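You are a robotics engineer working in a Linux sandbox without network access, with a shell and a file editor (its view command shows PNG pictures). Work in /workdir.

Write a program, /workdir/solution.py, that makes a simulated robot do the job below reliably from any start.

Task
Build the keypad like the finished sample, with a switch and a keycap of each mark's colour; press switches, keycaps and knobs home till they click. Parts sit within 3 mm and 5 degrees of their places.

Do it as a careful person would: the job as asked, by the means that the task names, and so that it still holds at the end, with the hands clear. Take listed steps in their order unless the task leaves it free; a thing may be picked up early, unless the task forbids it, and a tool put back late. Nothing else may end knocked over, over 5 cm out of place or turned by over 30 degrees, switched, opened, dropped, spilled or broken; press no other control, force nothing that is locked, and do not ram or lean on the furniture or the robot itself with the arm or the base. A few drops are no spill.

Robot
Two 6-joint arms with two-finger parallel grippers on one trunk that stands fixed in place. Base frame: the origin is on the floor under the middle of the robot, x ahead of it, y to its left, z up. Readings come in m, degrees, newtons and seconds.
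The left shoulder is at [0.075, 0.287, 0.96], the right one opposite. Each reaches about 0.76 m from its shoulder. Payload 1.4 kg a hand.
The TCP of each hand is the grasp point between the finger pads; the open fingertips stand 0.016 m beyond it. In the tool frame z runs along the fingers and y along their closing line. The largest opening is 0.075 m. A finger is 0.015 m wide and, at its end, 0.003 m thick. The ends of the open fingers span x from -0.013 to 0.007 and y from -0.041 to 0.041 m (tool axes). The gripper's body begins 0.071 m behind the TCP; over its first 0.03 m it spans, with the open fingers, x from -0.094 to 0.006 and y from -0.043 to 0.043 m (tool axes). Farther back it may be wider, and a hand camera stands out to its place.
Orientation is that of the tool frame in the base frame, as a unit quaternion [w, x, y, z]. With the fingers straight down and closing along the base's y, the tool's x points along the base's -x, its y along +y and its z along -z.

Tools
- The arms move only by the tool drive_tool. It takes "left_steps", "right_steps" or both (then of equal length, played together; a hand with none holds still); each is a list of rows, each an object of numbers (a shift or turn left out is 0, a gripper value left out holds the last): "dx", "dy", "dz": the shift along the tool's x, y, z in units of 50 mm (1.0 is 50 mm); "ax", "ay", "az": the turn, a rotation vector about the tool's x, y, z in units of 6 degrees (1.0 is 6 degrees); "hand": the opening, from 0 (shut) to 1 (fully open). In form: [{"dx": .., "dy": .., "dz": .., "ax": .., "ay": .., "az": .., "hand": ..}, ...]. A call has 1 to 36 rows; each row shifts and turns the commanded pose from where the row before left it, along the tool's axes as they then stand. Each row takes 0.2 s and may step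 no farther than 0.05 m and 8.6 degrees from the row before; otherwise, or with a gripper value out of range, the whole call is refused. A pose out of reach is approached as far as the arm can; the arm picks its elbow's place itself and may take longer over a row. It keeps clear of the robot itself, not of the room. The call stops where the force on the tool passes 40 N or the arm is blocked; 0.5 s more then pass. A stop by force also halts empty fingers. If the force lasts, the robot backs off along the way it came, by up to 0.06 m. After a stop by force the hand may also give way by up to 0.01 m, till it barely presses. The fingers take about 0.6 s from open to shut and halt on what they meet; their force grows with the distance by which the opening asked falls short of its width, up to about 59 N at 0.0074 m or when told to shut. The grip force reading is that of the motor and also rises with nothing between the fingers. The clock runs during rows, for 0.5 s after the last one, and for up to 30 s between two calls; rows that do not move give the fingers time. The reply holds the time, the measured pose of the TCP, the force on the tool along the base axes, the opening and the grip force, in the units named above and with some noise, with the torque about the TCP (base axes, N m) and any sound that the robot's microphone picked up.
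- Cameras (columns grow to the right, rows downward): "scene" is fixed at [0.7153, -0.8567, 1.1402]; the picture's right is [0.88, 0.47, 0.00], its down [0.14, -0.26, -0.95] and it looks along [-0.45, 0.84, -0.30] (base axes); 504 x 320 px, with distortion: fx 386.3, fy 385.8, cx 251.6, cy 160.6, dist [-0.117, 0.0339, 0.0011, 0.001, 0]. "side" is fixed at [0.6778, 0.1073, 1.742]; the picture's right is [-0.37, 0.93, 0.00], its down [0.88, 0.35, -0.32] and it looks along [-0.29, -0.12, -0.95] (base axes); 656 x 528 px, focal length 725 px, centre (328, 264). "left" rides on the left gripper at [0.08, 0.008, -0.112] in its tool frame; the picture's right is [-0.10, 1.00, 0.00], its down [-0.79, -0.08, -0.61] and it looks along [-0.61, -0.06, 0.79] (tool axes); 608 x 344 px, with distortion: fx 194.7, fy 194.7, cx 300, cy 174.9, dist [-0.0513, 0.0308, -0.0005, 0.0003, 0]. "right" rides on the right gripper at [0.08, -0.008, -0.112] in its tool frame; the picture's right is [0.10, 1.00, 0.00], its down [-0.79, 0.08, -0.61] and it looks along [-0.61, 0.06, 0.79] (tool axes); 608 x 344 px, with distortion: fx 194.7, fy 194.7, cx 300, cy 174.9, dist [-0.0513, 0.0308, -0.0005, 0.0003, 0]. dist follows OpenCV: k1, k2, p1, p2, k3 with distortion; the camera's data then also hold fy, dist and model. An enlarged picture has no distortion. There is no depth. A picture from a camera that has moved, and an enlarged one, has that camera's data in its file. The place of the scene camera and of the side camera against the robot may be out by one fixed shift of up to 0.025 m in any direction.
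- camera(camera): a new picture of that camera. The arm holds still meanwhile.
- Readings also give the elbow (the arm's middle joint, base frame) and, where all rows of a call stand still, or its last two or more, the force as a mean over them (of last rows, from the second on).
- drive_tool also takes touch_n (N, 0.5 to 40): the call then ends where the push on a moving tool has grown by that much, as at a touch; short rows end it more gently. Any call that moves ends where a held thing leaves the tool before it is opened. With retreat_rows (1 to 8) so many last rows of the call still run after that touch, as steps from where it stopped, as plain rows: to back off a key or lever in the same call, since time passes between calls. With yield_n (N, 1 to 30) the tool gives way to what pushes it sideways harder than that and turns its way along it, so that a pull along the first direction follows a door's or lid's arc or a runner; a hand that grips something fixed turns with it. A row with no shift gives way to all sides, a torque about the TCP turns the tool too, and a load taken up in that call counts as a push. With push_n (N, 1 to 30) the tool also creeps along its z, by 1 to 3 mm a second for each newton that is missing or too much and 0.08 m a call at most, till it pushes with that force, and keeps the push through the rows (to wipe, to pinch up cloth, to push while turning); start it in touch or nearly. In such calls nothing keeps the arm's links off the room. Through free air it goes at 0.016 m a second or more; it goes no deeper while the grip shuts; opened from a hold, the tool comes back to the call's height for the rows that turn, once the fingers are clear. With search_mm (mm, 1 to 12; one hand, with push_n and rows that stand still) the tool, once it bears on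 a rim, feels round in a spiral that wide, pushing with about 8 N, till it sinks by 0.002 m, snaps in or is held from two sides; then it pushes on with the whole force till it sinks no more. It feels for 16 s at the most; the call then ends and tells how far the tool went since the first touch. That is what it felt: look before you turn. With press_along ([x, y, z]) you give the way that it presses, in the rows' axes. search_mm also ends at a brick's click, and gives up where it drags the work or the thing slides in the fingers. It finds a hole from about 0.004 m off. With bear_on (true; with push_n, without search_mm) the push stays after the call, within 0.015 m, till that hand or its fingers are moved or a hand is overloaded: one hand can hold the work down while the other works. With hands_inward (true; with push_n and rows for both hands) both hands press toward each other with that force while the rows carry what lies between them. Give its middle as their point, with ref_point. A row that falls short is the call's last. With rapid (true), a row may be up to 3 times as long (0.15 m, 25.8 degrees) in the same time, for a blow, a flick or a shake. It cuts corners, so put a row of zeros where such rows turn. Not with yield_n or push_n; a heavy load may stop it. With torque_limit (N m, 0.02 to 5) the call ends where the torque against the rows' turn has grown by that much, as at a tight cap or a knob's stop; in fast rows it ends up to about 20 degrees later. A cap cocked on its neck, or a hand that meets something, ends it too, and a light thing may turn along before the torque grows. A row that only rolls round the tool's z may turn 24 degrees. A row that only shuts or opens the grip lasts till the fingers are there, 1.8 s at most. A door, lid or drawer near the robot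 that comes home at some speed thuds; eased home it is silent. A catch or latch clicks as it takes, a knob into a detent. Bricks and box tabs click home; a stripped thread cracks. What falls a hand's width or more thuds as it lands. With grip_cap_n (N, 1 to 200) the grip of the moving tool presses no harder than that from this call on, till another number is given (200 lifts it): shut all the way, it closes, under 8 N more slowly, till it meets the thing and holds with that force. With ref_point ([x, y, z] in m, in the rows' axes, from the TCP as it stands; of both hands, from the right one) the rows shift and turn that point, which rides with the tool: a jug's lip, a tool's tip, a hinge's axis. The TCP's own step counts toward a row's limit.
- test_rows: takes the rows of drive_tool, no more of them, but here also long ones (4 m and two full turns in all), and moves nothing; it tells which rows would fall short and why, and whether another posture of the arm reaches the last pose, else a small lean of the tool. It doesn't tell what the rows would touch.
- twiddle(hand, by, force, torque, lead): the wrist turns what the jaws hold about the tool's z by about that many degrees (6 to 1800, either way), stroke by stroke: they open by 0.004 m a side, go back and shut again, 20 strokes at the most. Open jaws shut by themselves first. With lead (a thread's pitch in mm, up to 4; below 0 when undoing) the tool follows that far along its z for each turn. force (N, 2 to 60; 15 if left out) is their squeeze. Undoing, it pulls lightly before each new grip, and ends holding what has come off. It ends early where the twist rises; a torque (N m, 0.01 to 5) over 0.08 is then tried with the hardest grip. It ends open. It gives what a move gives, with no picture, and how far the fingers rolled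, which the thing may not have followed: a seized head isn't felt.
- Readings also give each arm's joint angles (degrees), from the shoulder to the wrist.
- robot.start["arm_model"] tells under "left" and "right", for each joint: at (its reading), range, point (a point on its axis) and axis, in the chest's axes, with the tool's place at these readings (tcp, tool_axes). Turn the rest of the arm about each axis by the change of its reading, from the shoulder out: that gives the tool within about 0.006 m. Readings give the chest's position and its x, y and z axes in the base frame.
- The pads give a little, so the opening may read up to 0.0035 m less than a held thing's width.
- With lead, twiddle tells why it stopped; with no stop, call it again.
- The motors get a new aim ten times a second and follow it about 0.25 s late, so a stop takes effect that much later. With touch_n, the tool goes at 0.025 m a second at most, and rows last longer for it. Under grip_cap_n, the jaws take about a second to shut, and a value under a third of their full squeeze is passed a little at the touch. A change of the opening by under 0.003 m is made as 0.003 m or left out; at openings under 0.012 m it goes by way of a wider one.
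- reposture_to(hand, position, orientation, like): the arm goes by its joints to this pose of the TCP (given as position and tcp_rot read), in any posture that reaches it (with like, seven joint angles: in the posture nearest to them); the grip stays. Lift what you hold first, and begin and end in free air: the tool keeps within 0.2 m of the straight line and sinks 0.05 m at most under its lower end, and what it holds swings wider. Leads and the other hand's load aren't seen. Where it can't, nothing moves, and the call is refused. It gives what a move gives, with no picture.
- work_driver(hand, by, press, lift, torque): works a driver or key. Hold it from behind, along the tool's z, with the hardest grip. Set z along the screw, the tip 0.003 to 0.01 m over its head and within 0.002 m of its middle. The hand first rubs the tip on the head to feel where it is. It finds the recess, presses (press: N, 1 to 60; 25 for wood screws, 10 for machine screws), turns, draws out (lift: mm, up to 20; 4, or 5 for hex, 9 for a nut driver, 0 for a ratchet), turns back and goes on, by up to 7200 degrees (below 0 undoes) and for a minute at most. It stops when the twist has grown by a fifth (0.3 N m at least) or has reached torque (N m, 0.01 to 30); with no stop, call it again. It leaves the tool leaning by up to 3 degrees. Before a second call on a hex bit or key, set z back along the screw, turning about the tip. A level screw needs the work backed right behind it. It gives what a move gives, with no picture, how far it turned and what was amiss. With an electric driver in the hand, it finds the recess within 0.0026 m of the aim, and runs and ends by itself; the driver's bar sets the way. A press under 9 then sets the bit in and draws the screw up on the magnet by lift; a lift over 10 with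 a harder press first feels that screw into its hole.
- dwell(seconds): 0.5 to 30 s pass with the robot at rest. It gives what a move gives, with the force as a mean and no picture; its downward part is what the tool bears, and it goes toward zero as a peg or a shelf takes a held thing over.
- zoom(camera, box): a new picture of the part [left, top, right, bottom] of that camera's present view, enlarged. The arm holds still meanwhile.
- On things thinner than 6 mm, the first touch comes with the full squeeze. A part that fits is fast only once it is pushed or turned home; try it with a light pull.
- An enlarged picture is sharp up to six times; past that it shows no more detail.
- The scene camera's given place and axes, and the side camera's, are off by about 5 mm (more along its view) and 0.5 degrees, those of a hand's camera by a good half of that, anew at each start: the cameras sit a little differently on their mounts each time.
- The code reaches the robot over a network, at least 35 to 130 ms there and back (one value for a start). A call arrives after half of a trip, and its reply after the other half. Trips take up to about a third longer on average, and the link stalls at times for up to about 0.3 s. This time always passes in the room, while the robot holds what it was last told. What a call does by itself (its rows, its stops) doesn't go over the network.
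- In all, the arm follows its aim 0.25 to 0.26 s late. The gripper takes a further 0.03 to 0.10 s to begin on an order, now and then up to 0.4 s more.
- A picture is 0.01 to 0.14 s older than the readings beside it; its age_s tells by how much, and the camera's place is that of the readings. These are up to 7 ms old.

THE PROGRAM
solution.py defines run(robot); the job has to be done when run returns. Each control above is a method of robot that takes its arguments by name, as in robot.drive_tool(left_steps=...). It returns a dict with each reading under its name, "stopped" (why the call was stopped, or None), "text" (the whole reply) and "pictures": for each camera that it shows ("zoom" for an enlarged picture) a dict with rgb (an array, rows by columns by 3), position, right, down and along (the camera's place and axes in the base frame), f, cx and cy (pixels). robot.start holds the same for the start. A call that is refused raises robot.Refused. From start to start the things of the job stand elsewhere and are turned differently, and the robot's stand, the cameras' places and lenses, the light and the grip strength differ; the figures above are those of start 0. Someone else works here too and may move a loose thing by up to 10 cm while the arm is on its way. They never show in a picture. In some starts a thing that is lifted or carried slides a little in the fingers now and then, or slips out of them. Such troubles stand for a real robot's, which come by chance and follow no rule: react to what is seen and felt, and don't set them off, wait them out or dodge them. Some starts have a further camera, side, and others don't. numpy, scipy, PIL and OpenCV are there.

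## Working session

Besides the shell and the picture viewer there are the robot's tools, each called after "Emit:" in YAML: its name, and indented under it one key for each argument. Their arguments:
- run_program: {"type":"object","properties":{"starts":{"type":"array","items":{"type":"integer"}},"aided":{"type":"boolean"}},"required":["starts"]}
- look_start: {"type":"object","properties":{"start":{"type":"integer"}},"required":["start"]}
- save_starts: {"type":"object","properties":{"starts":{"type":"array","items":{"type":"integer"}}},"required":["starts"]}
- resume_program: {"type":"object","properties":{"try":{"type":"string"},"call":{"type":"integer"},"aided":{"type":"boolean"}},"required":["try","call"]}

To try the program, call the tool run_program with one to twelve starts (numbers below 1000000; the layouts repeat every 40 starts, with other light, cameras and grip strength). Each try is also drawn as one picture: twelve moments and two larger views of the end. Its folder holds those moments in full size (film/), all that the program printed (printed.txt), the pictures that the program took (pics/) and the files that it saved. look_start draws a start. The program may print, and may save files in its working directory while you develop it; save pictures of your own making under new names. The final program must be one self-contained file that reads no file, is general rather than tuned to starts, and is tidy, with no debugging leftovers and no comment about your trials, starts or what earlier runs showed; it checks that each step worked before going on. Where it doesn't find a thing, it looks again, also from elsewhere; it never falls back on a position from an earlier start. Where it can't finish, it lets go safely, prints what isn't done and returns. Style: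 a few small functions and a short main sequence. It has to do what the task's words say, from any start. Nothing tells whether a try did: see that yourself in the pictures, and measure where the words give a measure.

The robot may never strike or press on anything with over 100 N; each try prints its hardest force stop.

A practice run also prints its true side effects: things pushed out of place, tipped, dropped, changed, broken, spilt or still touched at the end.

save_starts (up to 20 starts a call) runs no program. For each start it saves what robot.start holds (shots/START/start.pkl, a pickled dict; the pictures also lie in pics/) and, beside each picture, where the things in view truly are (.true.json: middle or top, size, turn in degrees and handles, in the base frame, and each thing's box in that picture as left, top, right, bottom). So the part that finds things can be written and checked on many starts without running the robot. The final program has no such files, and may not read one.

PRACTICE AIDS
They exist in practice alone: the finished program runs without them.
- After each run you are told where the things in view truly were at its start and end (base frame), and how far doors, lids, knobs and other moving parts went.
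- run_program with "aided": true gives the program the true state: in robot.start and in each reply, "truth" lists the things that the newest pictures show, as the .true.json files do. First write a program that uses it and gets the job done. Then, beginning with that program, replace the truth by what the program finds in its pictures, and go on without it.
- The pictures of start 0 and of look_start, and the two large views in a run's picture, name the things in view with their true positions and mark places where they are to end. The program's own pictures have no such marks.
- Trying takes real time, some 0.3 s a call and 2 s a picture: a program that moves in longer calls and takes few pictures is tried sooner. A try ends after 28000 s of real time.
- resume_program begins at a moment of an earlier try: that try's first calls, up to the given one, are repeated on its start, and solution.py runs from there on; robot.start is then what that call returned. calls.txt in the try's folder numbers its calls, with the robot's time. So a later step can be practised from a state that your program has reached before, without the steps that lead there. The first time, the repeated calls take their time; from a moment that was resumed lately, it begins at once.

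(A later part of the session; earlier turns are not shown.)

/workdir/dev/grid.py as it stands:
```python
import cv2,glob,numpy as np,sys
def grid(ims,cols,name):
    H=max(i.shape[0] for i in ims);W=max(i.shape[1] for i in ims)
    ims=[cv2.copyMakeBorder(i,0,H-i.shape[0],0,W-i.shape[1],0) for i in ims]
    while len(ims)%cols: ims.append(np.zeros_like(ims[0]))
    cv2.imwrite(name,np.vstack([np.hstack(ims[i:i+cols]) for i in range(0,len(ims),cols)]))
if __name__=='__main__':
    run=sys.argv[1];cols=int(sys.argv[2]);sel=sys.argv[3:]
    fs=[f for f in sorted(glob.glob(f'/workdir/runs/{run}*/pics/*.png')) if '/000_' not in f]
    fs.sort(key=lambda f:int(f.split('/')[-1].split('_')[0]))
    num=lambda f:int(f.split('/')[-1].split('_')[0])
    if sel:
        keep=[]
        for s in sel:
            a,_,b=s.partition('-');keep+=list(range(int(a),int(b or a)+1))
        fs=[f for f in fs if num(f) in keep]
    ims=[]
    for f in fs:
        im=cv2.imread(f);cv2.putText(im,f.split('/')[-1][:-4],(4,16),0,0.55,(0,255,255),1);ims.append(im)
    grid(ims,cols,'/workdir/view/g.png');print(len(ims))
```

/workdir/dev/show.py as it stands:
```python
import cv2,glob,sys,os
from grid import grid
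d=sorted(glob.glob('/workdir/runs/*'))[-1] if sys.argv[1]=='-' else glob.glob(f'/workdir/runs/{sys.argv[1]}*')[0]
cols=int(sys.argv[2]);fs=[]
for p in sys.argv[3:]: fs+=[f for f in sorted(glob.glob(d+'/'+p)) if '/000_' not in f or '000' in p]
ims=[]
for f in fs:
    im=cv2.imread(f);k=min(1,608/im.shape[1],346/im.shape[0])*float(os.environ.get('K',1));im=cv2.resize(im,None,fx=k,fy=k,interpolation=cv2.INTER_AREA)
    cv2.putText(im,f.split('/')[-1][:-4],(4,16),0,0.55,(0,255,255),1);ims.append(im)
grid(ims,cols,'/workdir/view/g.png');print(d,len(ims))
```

View /workdir/view/g.png

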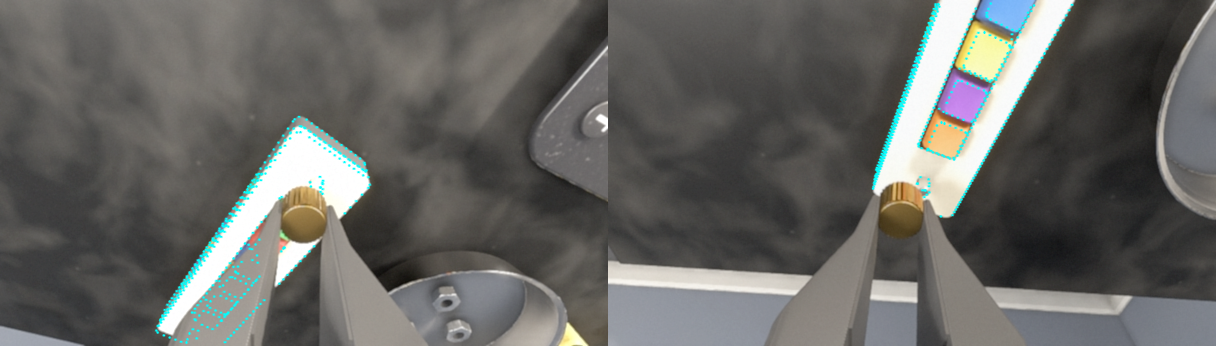

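```bash
cd /workdir/dev; K=0.8 python3 show.py 038_start4029 3 'v172*jpg' 'v177*jpg' 'v182*jpg' 'v184*jpg' 'v186*jpg' 'v189*jpg' 'v191*jpg' 'v202*jpg' 'v203*jpg'; grep -n "" ../runs/038_start4029/calls.txt | sed -n '625,640p' | cut -d: -f2 | tr '\n' ';'; grep -l "slipped" ../runs/0*/log.txt | while read f; do echo $f $(grep "slipped" $f | grep -v END | cut -c1-30); done
```

```text
/workdir/runs/038_start4029 9
625 1179.4 s drive_tool;626 1179.5 s zoom;627 1183.8 s drive_tool;628 1186.5 s drive_tool;629 1186.6 s zoom;630 1189.6 s drive_tool;631 1189.7 s zoom;632 1190.8 s drive_tool;633 1193.0 s drive_tool;634 1194.6 s drive_tool;635 1194.7 s zoom;636 1202.9 s drive_tool;637 1203.0 s zoom;638 1205.6 s drive_tool;639 1208.2 s drive_tool;640 1208.4 s zoom;../runs/024_start31/log.txt !! blue keycap: it slipped out
../runs/025_start14/log.txt !! case: it slipped out of the
../runs/025_start31/log.txt !! case: it slipped out of the
../runs/029_start1059/log.txt !! brass knob: it slipped out
../runs/035_start3009/log.txt !! green switch: it slipped ou !! blue switch: it slipped out !! purple switch: it slipped o !! purple keycap: it slipped o !! brass knob: it slipped out !! brass knob: it slipped out
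../runs/035_start3016/log.txt !! green switch: it slipped ou !! blue switch: it slipped out !! purple switch: it slipped o !! blue keycap: it slipped out !! purple keycap: it slipped o !! brass knob: it slipped out !! brass knob: it slipped out
../runs/036_start2020/log.txt !! red switch: it slipped out !! yellow switch: it slipped o !! orange switch: it slipped o !! yellow keycap: it slipped o !! brass knob: it slipped out !! brass knob: it slipped out
../runs/036_start3015/log.txt !! red switch: it slipped out !! yellow switch: it slipped o !! orange switch: it slipped o !! red keycap: it slipped out !! orange keycap: it slipped o !! brass knob: it slipped out !! brass knob: it slipped out
../runs/036_start3018/log.txt !! red switch: it slipped out !! yellow switch: it slipped o !! orange switch: it slipped o !! red keycap: it slipped out !! yellow keycap: it slipped o !! orange keycap: it slipped o
../runs/037_start4024/log.txt !! brass knob: it slipped out
../runs/038_start4029/log.txt !! brass knob: it slipped out !! brass knob: it slipped out
```

View /workdir/view/g.png

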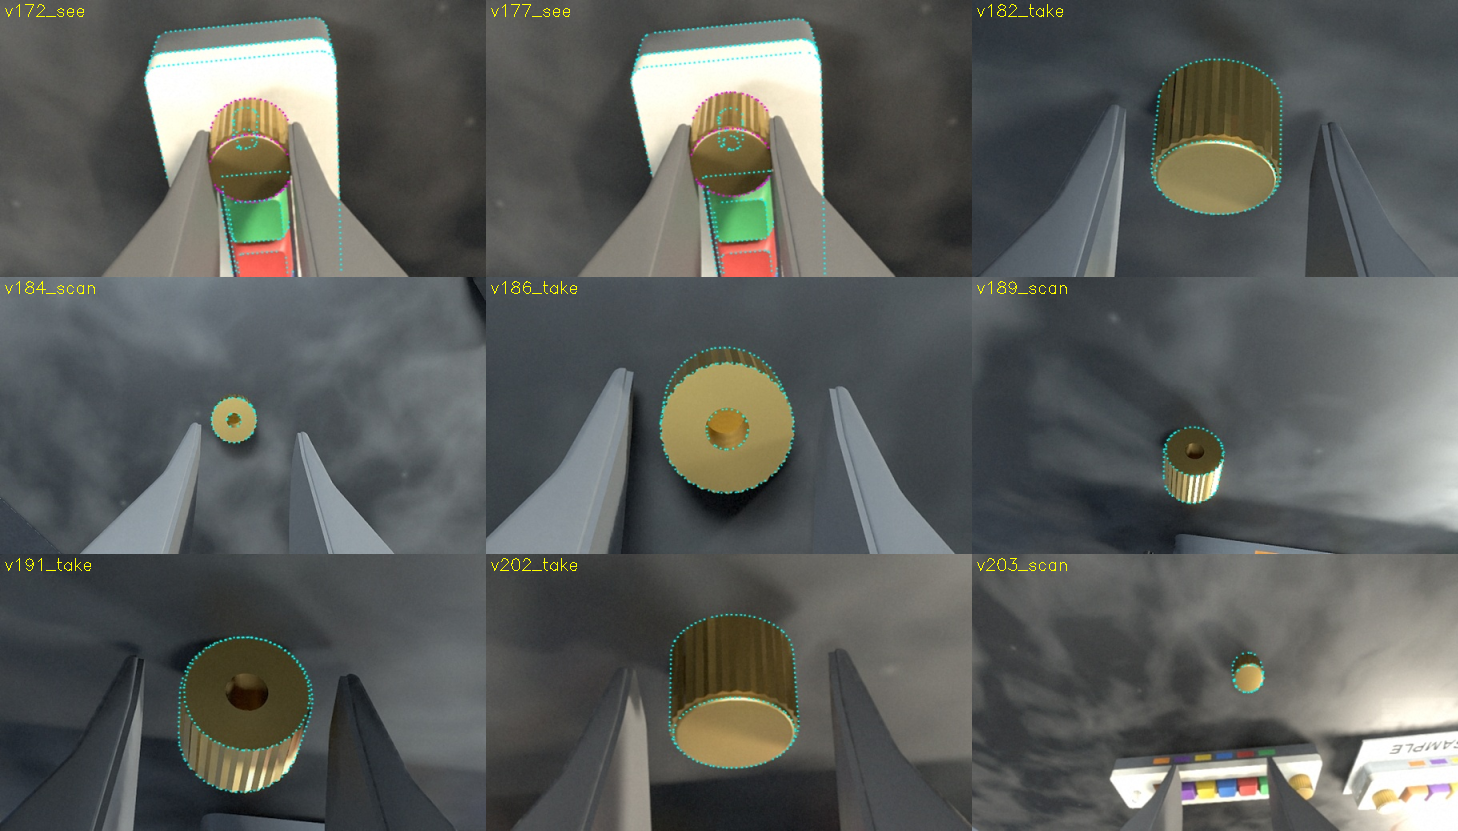

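Emit:
run_program:
  starts: [4023,4024,4033,4037,4035]

```text
start 4023: the program ran to its end; ended at 1183 s after 662 calls; force stops 0; side effects: none; picture: runs/039_start4023/film.png
truly, at the start (base frame, m): keypad case middle [0.534, 0.088, 0.768], turned 90.0 degrees; keypad bezel middle [0.455, 0.07, 0.754], turned -90.0 degrees; green key switch middle [0.467, 0.245, 0.758], turned 162.0 degrees; green keycap middle [0.653, 0.147, 0.755], turned -14.0 degrees; red key switch middle [0.416, 0.296, 0.758], turned -120.0 degrees; red keycap middle [0.625, -0.085, 0.755], turned -39.0 degrees; blue key switch middle [0.412, 0.198, 0.758], turned -150.0 degrees; blue keycap middle [0.463, -0.064, 0.755], turned -176.0 degrees; yellow key switch middle [0.488, 0.33, 0.758], turned 60.0 degrees; yellow keycap middle [0.396, -0.034, 0.755], turned 85.0 degrees; purple key switch middle [0.4, 0.024, 0.758], turned 67.0 degrees; purple keycap middle [0.621, -0.195, 0.755], turned -15.0 degrees; orange key switch middle [0.445, 0.336, 0.758], turned -5.0 degrees; orange keycap middle [0.552, -0.153, 0.755], turned 11.0 degrees; brass knob middle [0.508, -0.085, 0.758], turned 134.0 degrees; brass knob middle [0.42, -0.096, 0.758], turned 153.0 degrees
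truly, at the end (base frame, m): keypad case middle [0.465, 0.285, 0.768], turned 89.0 degrees; keypad bezel middle [0.465, 0.284, 0.77], turned 89.0 degrees; green key switch middle [0.464, 0.237, 0.769], turned 179.0 degrees; green keycap middle [0.464, 0.237, 0.777], turned 179.0 degrees; red key switch middle [0.464, 0.256, 0.769], turned -1.0 degrees; red keycap middle [0.464, 0.256, 0.777], turned -1.0 degrees; blue key switch middle [0.465, 0.275, 0.769], turned -92.0 degrees; blue keycap middle [0.465, 0.275, 0.777], turned -92.0 degrees; yellow key switch middle [0.465, 0.294, 0.769], turned 87.0 degrees; yellow keycap middle [0.465, 0.294, 0.777], turned 179.0 degrees; purple key switch middle [0.465, 0.313, 0.769], turned 179.0 degrees; purple keycap middle [0.465, 0.313, 0.777], turned -1.0 degrees; orange key switch middle [0.466, 0.332, 0.769], turned 89.0 degrees; orange keycap middle [0.466, 0.332, 0.777], turned 179.0 degrees; brass knob middle [0.466, 0.361, 0.782], turned -107.0 degrees; brass knob middle [0.464, 0.209, 0.782], turned -89.0 degrees
{'calls': 455, 'relay': 10, 'poke': 6, 'setbacks': {}} real 815

start 4024: the program ran to its end; ended at 1104 s after 617 calls; force stops 0; side effects: none; picture: runs/039_start4024/film.png
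truly, at the start (base frame, m): keypad case middle [0.518, 0.057, 0.768], turned -89.0 degrees; keypad bezel middle [0.405, 0.07, 0.754], turned -90.0 degrees; green key switch middle [0.366, 0.325, 0.758], turned -137.0 degrees; green keycap middle [0.51, -0.165, 0.755], turned -104.0 degrees; red key switch middle [0.389, 0.265, 0.758], turned -91.0 degrees; red keycap middle [0.46, 0.026, 0.755], turned 115.0 degrees; blue key switch middle [0.461, 0.162, 0.758], turned -68.0 degrees; blue keycap middle [0.422, 0.196, 0.755], turned 135.0 degrees; yellow key switch middle [0.407, -0.086, 0.758], turned 35.0 degrees; yellow keycap middle [0.573, 0.124, 0.755], turned -138.0 degrees; purple key switch middle [0.432, 0.377, 0.758], turned -142.0 degrees; purple keycap middle [0.384, -0.179, 0.755], turned 57.0 degrees; orange key switch middle [0.447, 0.246, 0.758], turned 138.0 degrees; orange keycap middle [0.399, -0.041, 0.755], turned -100.0 degrees; brass knob middle [0.46, -0.06, 0.758], turned 24.0 degrees; brass knob middle [0.462, -0.152, 0.758], turned 65.0 degrees
truly, at the end (base frame, m): keypad case middle [0.471, 0.109, 0.768], turned -92.0 degrees; keypad bezel middle [0.471, 0.108, 0.77], turned -92.0 degrees; green key switch middle [0.473, 0.156, 0.769], turned 88.0 degrees; green keycap middle [0.473, 0.156, 0.777], turned 89.0 degrees; red key switch middle [0.472, 0.137, 0.769], turned 179.0 degrees; red keycap middle [0.472, 0.137, 0.777], turned -2.0 degrees; blue key switch middle [0.472, 0.118, 0.769], turned 88.0 degrees; blue keycap middle [0.472, 0.118, 0.777], turned 88.0 degrees; yellow key switch middle [0.471, 0.099, 0.769], turned -1.0 degrees; yellow keycap middle [0.471, 0.099, 0.777], turned 178.0 degrees; purple key switch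 middle [0.47, 0.08, 0.769], turned 178.0 degrees; purple keycap middle [0.47, 0.08, 0.777], turned -2.0 degrees; orange key switch middle [0.47, 0.061, 0.769], turned 88.0 degrees; orange keycap middle [0.47, 0.061, 0.777], turned -92.0 degrees; brass knob middle [0.474, 0.184, 0.782], turned -18.0 degrees; brass knob middle [0.469, 0.033, 0.782], turned 54.0 degrees
{'calls': 413, 'relay': 6, 'poke': 6, 'setbacks': {}} real 783

start 4033: the program ran to its end; ended at 1157 s after 652 calls; force stops 0; side effects: none; picture: runs/039_start4033/film.png
truly, at the start (base frame, m): keypad case middle [0.542, 0.035, 0.768], turned -85.0 degrees; keypad bezel middle [0.455, 0.07, 0.754], turned -90.0 degrees; green key switch middle [0.567, 0.158, 0.758], turned -62.0 degrees; green keycap middle [0.382, 0.108, 0.755], turned -8.0 degrees; red key switch middle [0.485, 0.413, 0.758], turned 160.0 degrees; red keycap middle [0.649, -0.126, 0.755], turned -93.0 degrees; blue key switch middle [0.423, 0.258, 0.758], turned 123.0 degrees; blue keycap middle [0.618, -0.031, 0.755], turned -121.0 degrees; yellow key switch middle [0.489, 0.219, 0.758], turned -142.0 degrees; yellow keycap middle [0.456, -0.054, 0.755], turned 40.0 degrees; purple key switch middle [0.495, 0.366, 0.758], turned -151.0 degrees; purple keycap middle [0.635, 0.073, 0.755], turned 81.0 degrees; orange key switch middle [0.628, 0.131, 0.758], turned 98.0 degrees; orange keycap middle [0.404, -0.203, 0.755], turned -133.0 degrees; brass knob middle [0.406, 0.007, 0.758], turned -108.0 degrees; brass knob middle [0.461, -0.114, 0.758], turned -170.0 degrees
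truly, at the end (base frame, m): keypad case middle [0.408, 0.287, 0.768], turned -88.0 degrees; keypad bezel middle [0.408, 0.286, 0.77], turned -88.0 degrees; green key switch middle [0.406, 0.334, 0.769], turned -177.0 degrees; green keycap middle [0.406, 0.334, 0.777], turned -88.0 degrees; red key switch middle [0.407, 0.315, 0.769], turned 2.0 degrees; red keycap middle [0.407, 0.315, 0.777], turned -177.0 degrees; blue key switch middle [0.408, 0.296, 0.769], turned 1.0 degrees; blue keycap middle [0.408, 0.296, 0.777], turned 92.0 degrees; yellow key switch middle [0.409, 0.277, 0.769], turned 92.0 degrees; yellow keycap middle [0.409, 0.277, 0.777], turned 2.0 degrees; purple key switch middle [0.409, 0.258, 0.769], turned -178.0 degrees; purple keycap middle [0.409, 0.258, 0.777], turned 2.0 degrees; orange key switch middle [0.41, 0.239, 0.769], turned 3.0 degrees; orange keycap middle [0.41, 0.239, 0.777], turned 92.0 degrees; brass knob middle [0.405, 0.363, 0.782], turned -96.0 degrees; brass knob middle [0.411, 0.211, 0.782], turned 129.0 degrees
{'calls': 448, 'relay': 10, 'poke': 5, 'setbacks': {}} real 792

start 4037: the program ran to its end; ended at 1066 s after 634 calls; force stops 0; side effects: none; picture: runs/039_start4037/film.png
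truly, at the start (base frame, m): keypad case middle [0.52, -0.03, 0.768], turned -90.0 degrees; keypad bezel middle [0.405, -0.03, 0.754], turned -90.0 degrees; green key switch middle [0.47, -0.004, 0.758], turned 89.0 degrees; green keycap middle [0.458, 0.054, 0.755], turned 31.0 degrees; red key switch middle [0.418, 0.249, 0.758], turned -165.0 degrees; red keycap middle [0.352, -0.08, 0.755], turned -124.0 degrees; blue key switch middle [0.407, -0.174, 0.758], turned -93.0 degrees; blue keycap middle [0.46, -0.135, 0.755], turned -164.0 degrees; yellow key switch middle [0.572, -0.168, 0.758], turned -16.0 degrees; yellow keycap middle [0.39, 0.11, 0.755], turned 5.0 degrees; purple key switch middle [0.424, 0.186, 0.758], turned 19.0 degrees; purple keycap middle [0.578, -0.045, 0.755], turned -135.0 degrees; orange key switch middle [0.362, 0.151, 0.758], turned -176.0 degrees; orange keycap middle [0.499, -0.237, 0.755], turned -102.0 degrees; brass knob middle [0.51, -0.167, 0.758], turned -153.0 degrees; brass knob middle [0.564, -0.254, 0.758], turned -174.0 degrees
truly, at the end (base frame, m): keypad case middle [0.465, -0.138, 0.768], turned -134.0 degrees; keypad bezel middle [0.466, -0.138, 0.77], turned -134.0 degrees; green key switch middle [0.498, -0.104, 0.769], turned 45.0 degrees; green keycap middle [0.498, -0.104, 0.777], turned -44.0 degrees; red key switch middle [0.485, -0.118, 0.769], turned 134.0 degrees; red keycap middle [0.485, -0.118, 0.777], turned -44.0 degrees; blue key switch middle [0.472, -0.131, 0.769], turned -44.0 degrees; blue keycap middle [0.472, -0.131, 0.777], turned -134.0 degrees; yellow key switch middle [0.458, -0.145, 0.769], turned 45.0 degrees; yellow keycap middle [0.458, -0.145, 0.777], turned 46.0 degrees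; purple key switch middle [0.445, -0.159, 0.769], turned -44.0 degrees; purple keycap middle [0.445, -0.159, 0.777], turned -134.0 degrees; orange key switch middle [0.432, -0.172, 0.769], turned 134.0 degrees; orange keycap middle [0.432, -0.172, 0.777], turned -135.0 degrees; brass knob middle [0.412, -0.192, 0.782], turned 14.0 degrees; brass knob middle [0.518, -0.084, 0.782], turned -144.0 degrees
{'calls': 424, 'relay': 7, 'poke': 6, 'setbacks': {'blue switch: it is not where it was seen': 1}} real 765

start 4035: the program ran to its end; ended at 956 s after 544 calls; force stops 1, the hardest at 40 N; side effects: none; picture: runs/039_start4035/film.png
truly, at the start (base frame, m): keypad case middle [0.509, -0.173, 0.768], turned -101.0 degrees; keypad bezel middle [0.355, -0.03, 0.754], turned -90.0 degrees; green key switch middle [0.427, 0.065, 0.758], turned 34.0 degrees; green keycap middle [0.432, -0.24, 0.755], turned 179.0 degrees; red key switch middle [0.296, -0.058, 0.758], turned -160.0 degrees; red keycap middle [0.303, -0.216, 0.755], turned 111.0 degrees; blue key switch middle [0.522, 0.025, 0.758], turned -147.0 degrees; blue keycap middle [0.405, -0.181, 0.755], turned 3.0 degrees; yellow key switch middle [0.301, 0.111, 0.758], turned -93.0 degrees; yellow keycap middle [0.346, 0.115, 0.755], turned -148.0 degrees; purple key switch middle [0.468, 0.01, 0.758], turned -43.0 degrees; purple keycap middle [0.342, -0.166, 0.755], turned 133.0 degrees; orange key switch middle [0.351, 0.268, 0.758], turned 80.0 degrees; orange keycap middle [0.519, 0.066, 0.755], turned 89.0 degrees; brass knob middle [0.421, -0.131, 0.758], turned 101.0 degrees; brass knob middle [0.511, -0.303, 0.758], turned -86.0 degrees
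truly, at the end (base frame, m): keypad case middle [0.509, -0.173, 0.768], turned -102.0 degrees; keypad bezel middle [0.509, -0.174, 0.77], turned -102.0 degrees; green key switch middle [0.519, -0.127, 0.769], turned -11.0 degrees; green keycap middle [0.519, -0.127, 0.777], turned 169.0 degrees; red key switch middle [0.515, -0.145, 0.769], turned -102.0 degrees; red keycap middle [0.515, -0.145, 0.777], turned 168.0 degrees; blue key switch middle [0.511, -0.164, 0.769], turned -101.0 degrees; blue keycap middle [0.511, -0.164, 0.777], turned -12.0 degrees; yellow key switch middle [0.507, -0.183, 0.769], turned -12.0 degrees; yellow keycap middle [0.507, -0.183, 0.777], turned 168.0 degrees; purple key switch middle [0.503, -0.201, 0.769], turned -102.0 degrees; purple keycap middle [0.503, -0.201, 0.777], turned 168.0 degrees; orange key switch middle [0.499, -0.22, 0.769], turned 79.0 degrees; orange keycap middle [0.499, -0.22, 0.777], turned 78.0 degrees; brass knob middle [0.525, -0.099, 0.782], turned -48.0 degrees; brass knob middle [0.494, -0.248, 0.782], turned -101.0 degrees
{'calls': 361, 'poke': 6, 'relay': 3, 'stops': 1, 'setbacks': {}} real 642
```

```bash
cd /workdir; ls runs | tail -8; grep -B12 -A6 STOP runs/039_start4035/log.txt | cut -c1-220; wc -l dev/prog.py; cat solution.py
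```

```text
038_start4036
038_start4037
038_start4038
039_start4023
039_start4024
039_start4033
039_start4035
039_start4037
  POKE
   see v034 W case q0.82 lean 0.0 agree 5
   see v035  case q0.88 lean 0.7 agree 3
   see v036  case q0.87 lean 0.7 agree 3
   press 9
  heard snap
   press 16
   see v037  case q0.87 lean 0.6 agree 3
  inspect v038 <[ 0.  -0.2 -0. ] [-0.5  0.2 -0.1]> q0.71
#### step 2 call 118
== blue switch t=196.8 real 146
  scan v039 13 []
  plan w16 blue switch right cost 4.0  tilt 24 from <[515.2  37.3 760.6] [ 0.4  0.1 31.9]> q0.68 to <[410. -60. 750.] [  0.   0. -60.]> STOP-OVER
   take v040 q0.83 tip [-4.9  2.6 22.4] lean 0.9
   take v041 q0.82 tip [-3.1  1.2  4.9] lean 0.8
  gripped 14.5 lag [-0.1 -2.3 -3.5]
  STOP stopped in row 1 (right hand): the force on the tool passed its limit at 40 N (the readings are from after the stop); the commanded pose is now the measured one
  scan v042 13 []
  plan w16 blue switch right cost 0.0  tilt 0 from <[412.  -59.8 758.1] [  0.2   0.6 -60.1]> q0.61 to <[-9.5  0.   9.4] [  0.   0. 180.]> 
   take v043 q0.88 tip [-4.2  0.  21. ] lean 0.7
   take v044 q0.81 tip [-6.  -0.5  6.4] lean 0.9
   take v045 q0.82 tip [-4.6 -1.1  4.3] lean 0.8
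  gripped 14.5 lag [-0.4 -0.7 -1.7]
--
  POKE
   see v079 W case q0.74 lean 0.0 agree 6
   see v080  case q0.86 lean 0.7 agree 6
   see v081  case q0.85 lean 0.7 agree 6
   press 9
  heard snap
   press 16
   see v082  case q0.84 lean 0.8 agree 6
  inspect v083 <[ 0.1 -0.2  0.3] [-0.   0.4  0.5]> q0.81
#### step 5 call 244
== orange switch t=422.5 real 286
  scan v084 10 []
  plan w16 orange switch left cost 3.5  tilt 16 from <[345.5 267.3 750.9] [ 0.5  0.5 -8.2]> q0.69 to <[420. -50. 750.] [  0.   0. -60.]> STOP-OVER
   take v085 q0.85 tip [-5.6  0.7 20.8] lean 1.7
   take v086 q0.82 tip [-5.5  0.4  4.3] lean 1.7
  gripped 14.5 lag [-0.9 -0.8  0.3]
  scan v087 10 []
  plan w16 orange switch right cost 0.0  tilt 0 from <[413.2 -47.  755.2] [-0.3  0.5 26.2]> q0.63 to <[47.6  0.   9.4] [  0.   0. 180.]> 
   take v088 q0.92 tip [-6.9  1.6 25. ] lean 0.8
--
  gripped 16.6 lag [ 1.5 -2.1 -1. ]
   see v145 W case q0.72 lean 0.0 agree 5 held q0.76/0.70 d[ 0.4 -0.1  0.2] rel <[ 3.8  1.9 31.1] [ 0.5  0.2 -0. ]> rim 4.2
   see v146  case q0.82 lean 0.5 agree 2 held q0.86 d[ 0.6 -0.  -0.2] rel <[-1.5  2.1 17.4] [-0.7 -0.1 -0.1]> rim 4.2
   see v147  case q0.76 lean 0.6 agree 3 held q0.86 d[ 0.6  0.  -0.2] rel <[ 0.6 -2.  10. ] [-0.1  0.1  0.1]> rim 4.2
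   see v148  case q0.76 lean 0.5 agree 3 held q0.85 d[ 0.4 -0.   0.4] rel <[-0.4  0.   2.2] [ 0.  -0.4  0.1]> rim 4.2
  heard snap
   press 9
   see v149  case q0.67 lean 0.8 agree 4
  inspect v150 <[ 0.4 -0.   1.3] [-0.9  0.9  0.4]> q0.87
#### step 11 call 422
== orange keycap t=729.6 real 491
  scan v151 3 []
  plan w18 orange keycap left cost 3.6  tilt 20 from <[516.1  70.5 749.8] [ 0.9 -0.3  1. ]> q0.90 to <[420. -50. 750.] [  0.   0. -90.]> STOP-OVER
   take v152 q0.89 tip [-5.7  1.7 21. ] lean 1.2
   take v153 q0.88 tip [-3.6 -0.1  3.4] lean 2.0
   take v154 q0.86 tip [-3.9  0.1  3.6] lean 2.0
   take v155 q0.87 tip [-3.3  0.   3.4] lean 2.0
  gripped 16.6 lag [-1.  -0.4 -1.6]
  scan v156 4 []
1641 dev/prog.py
import sys; sys.path.insert(0,'/workdir/dev')
import wrap
run=wrap.run
```

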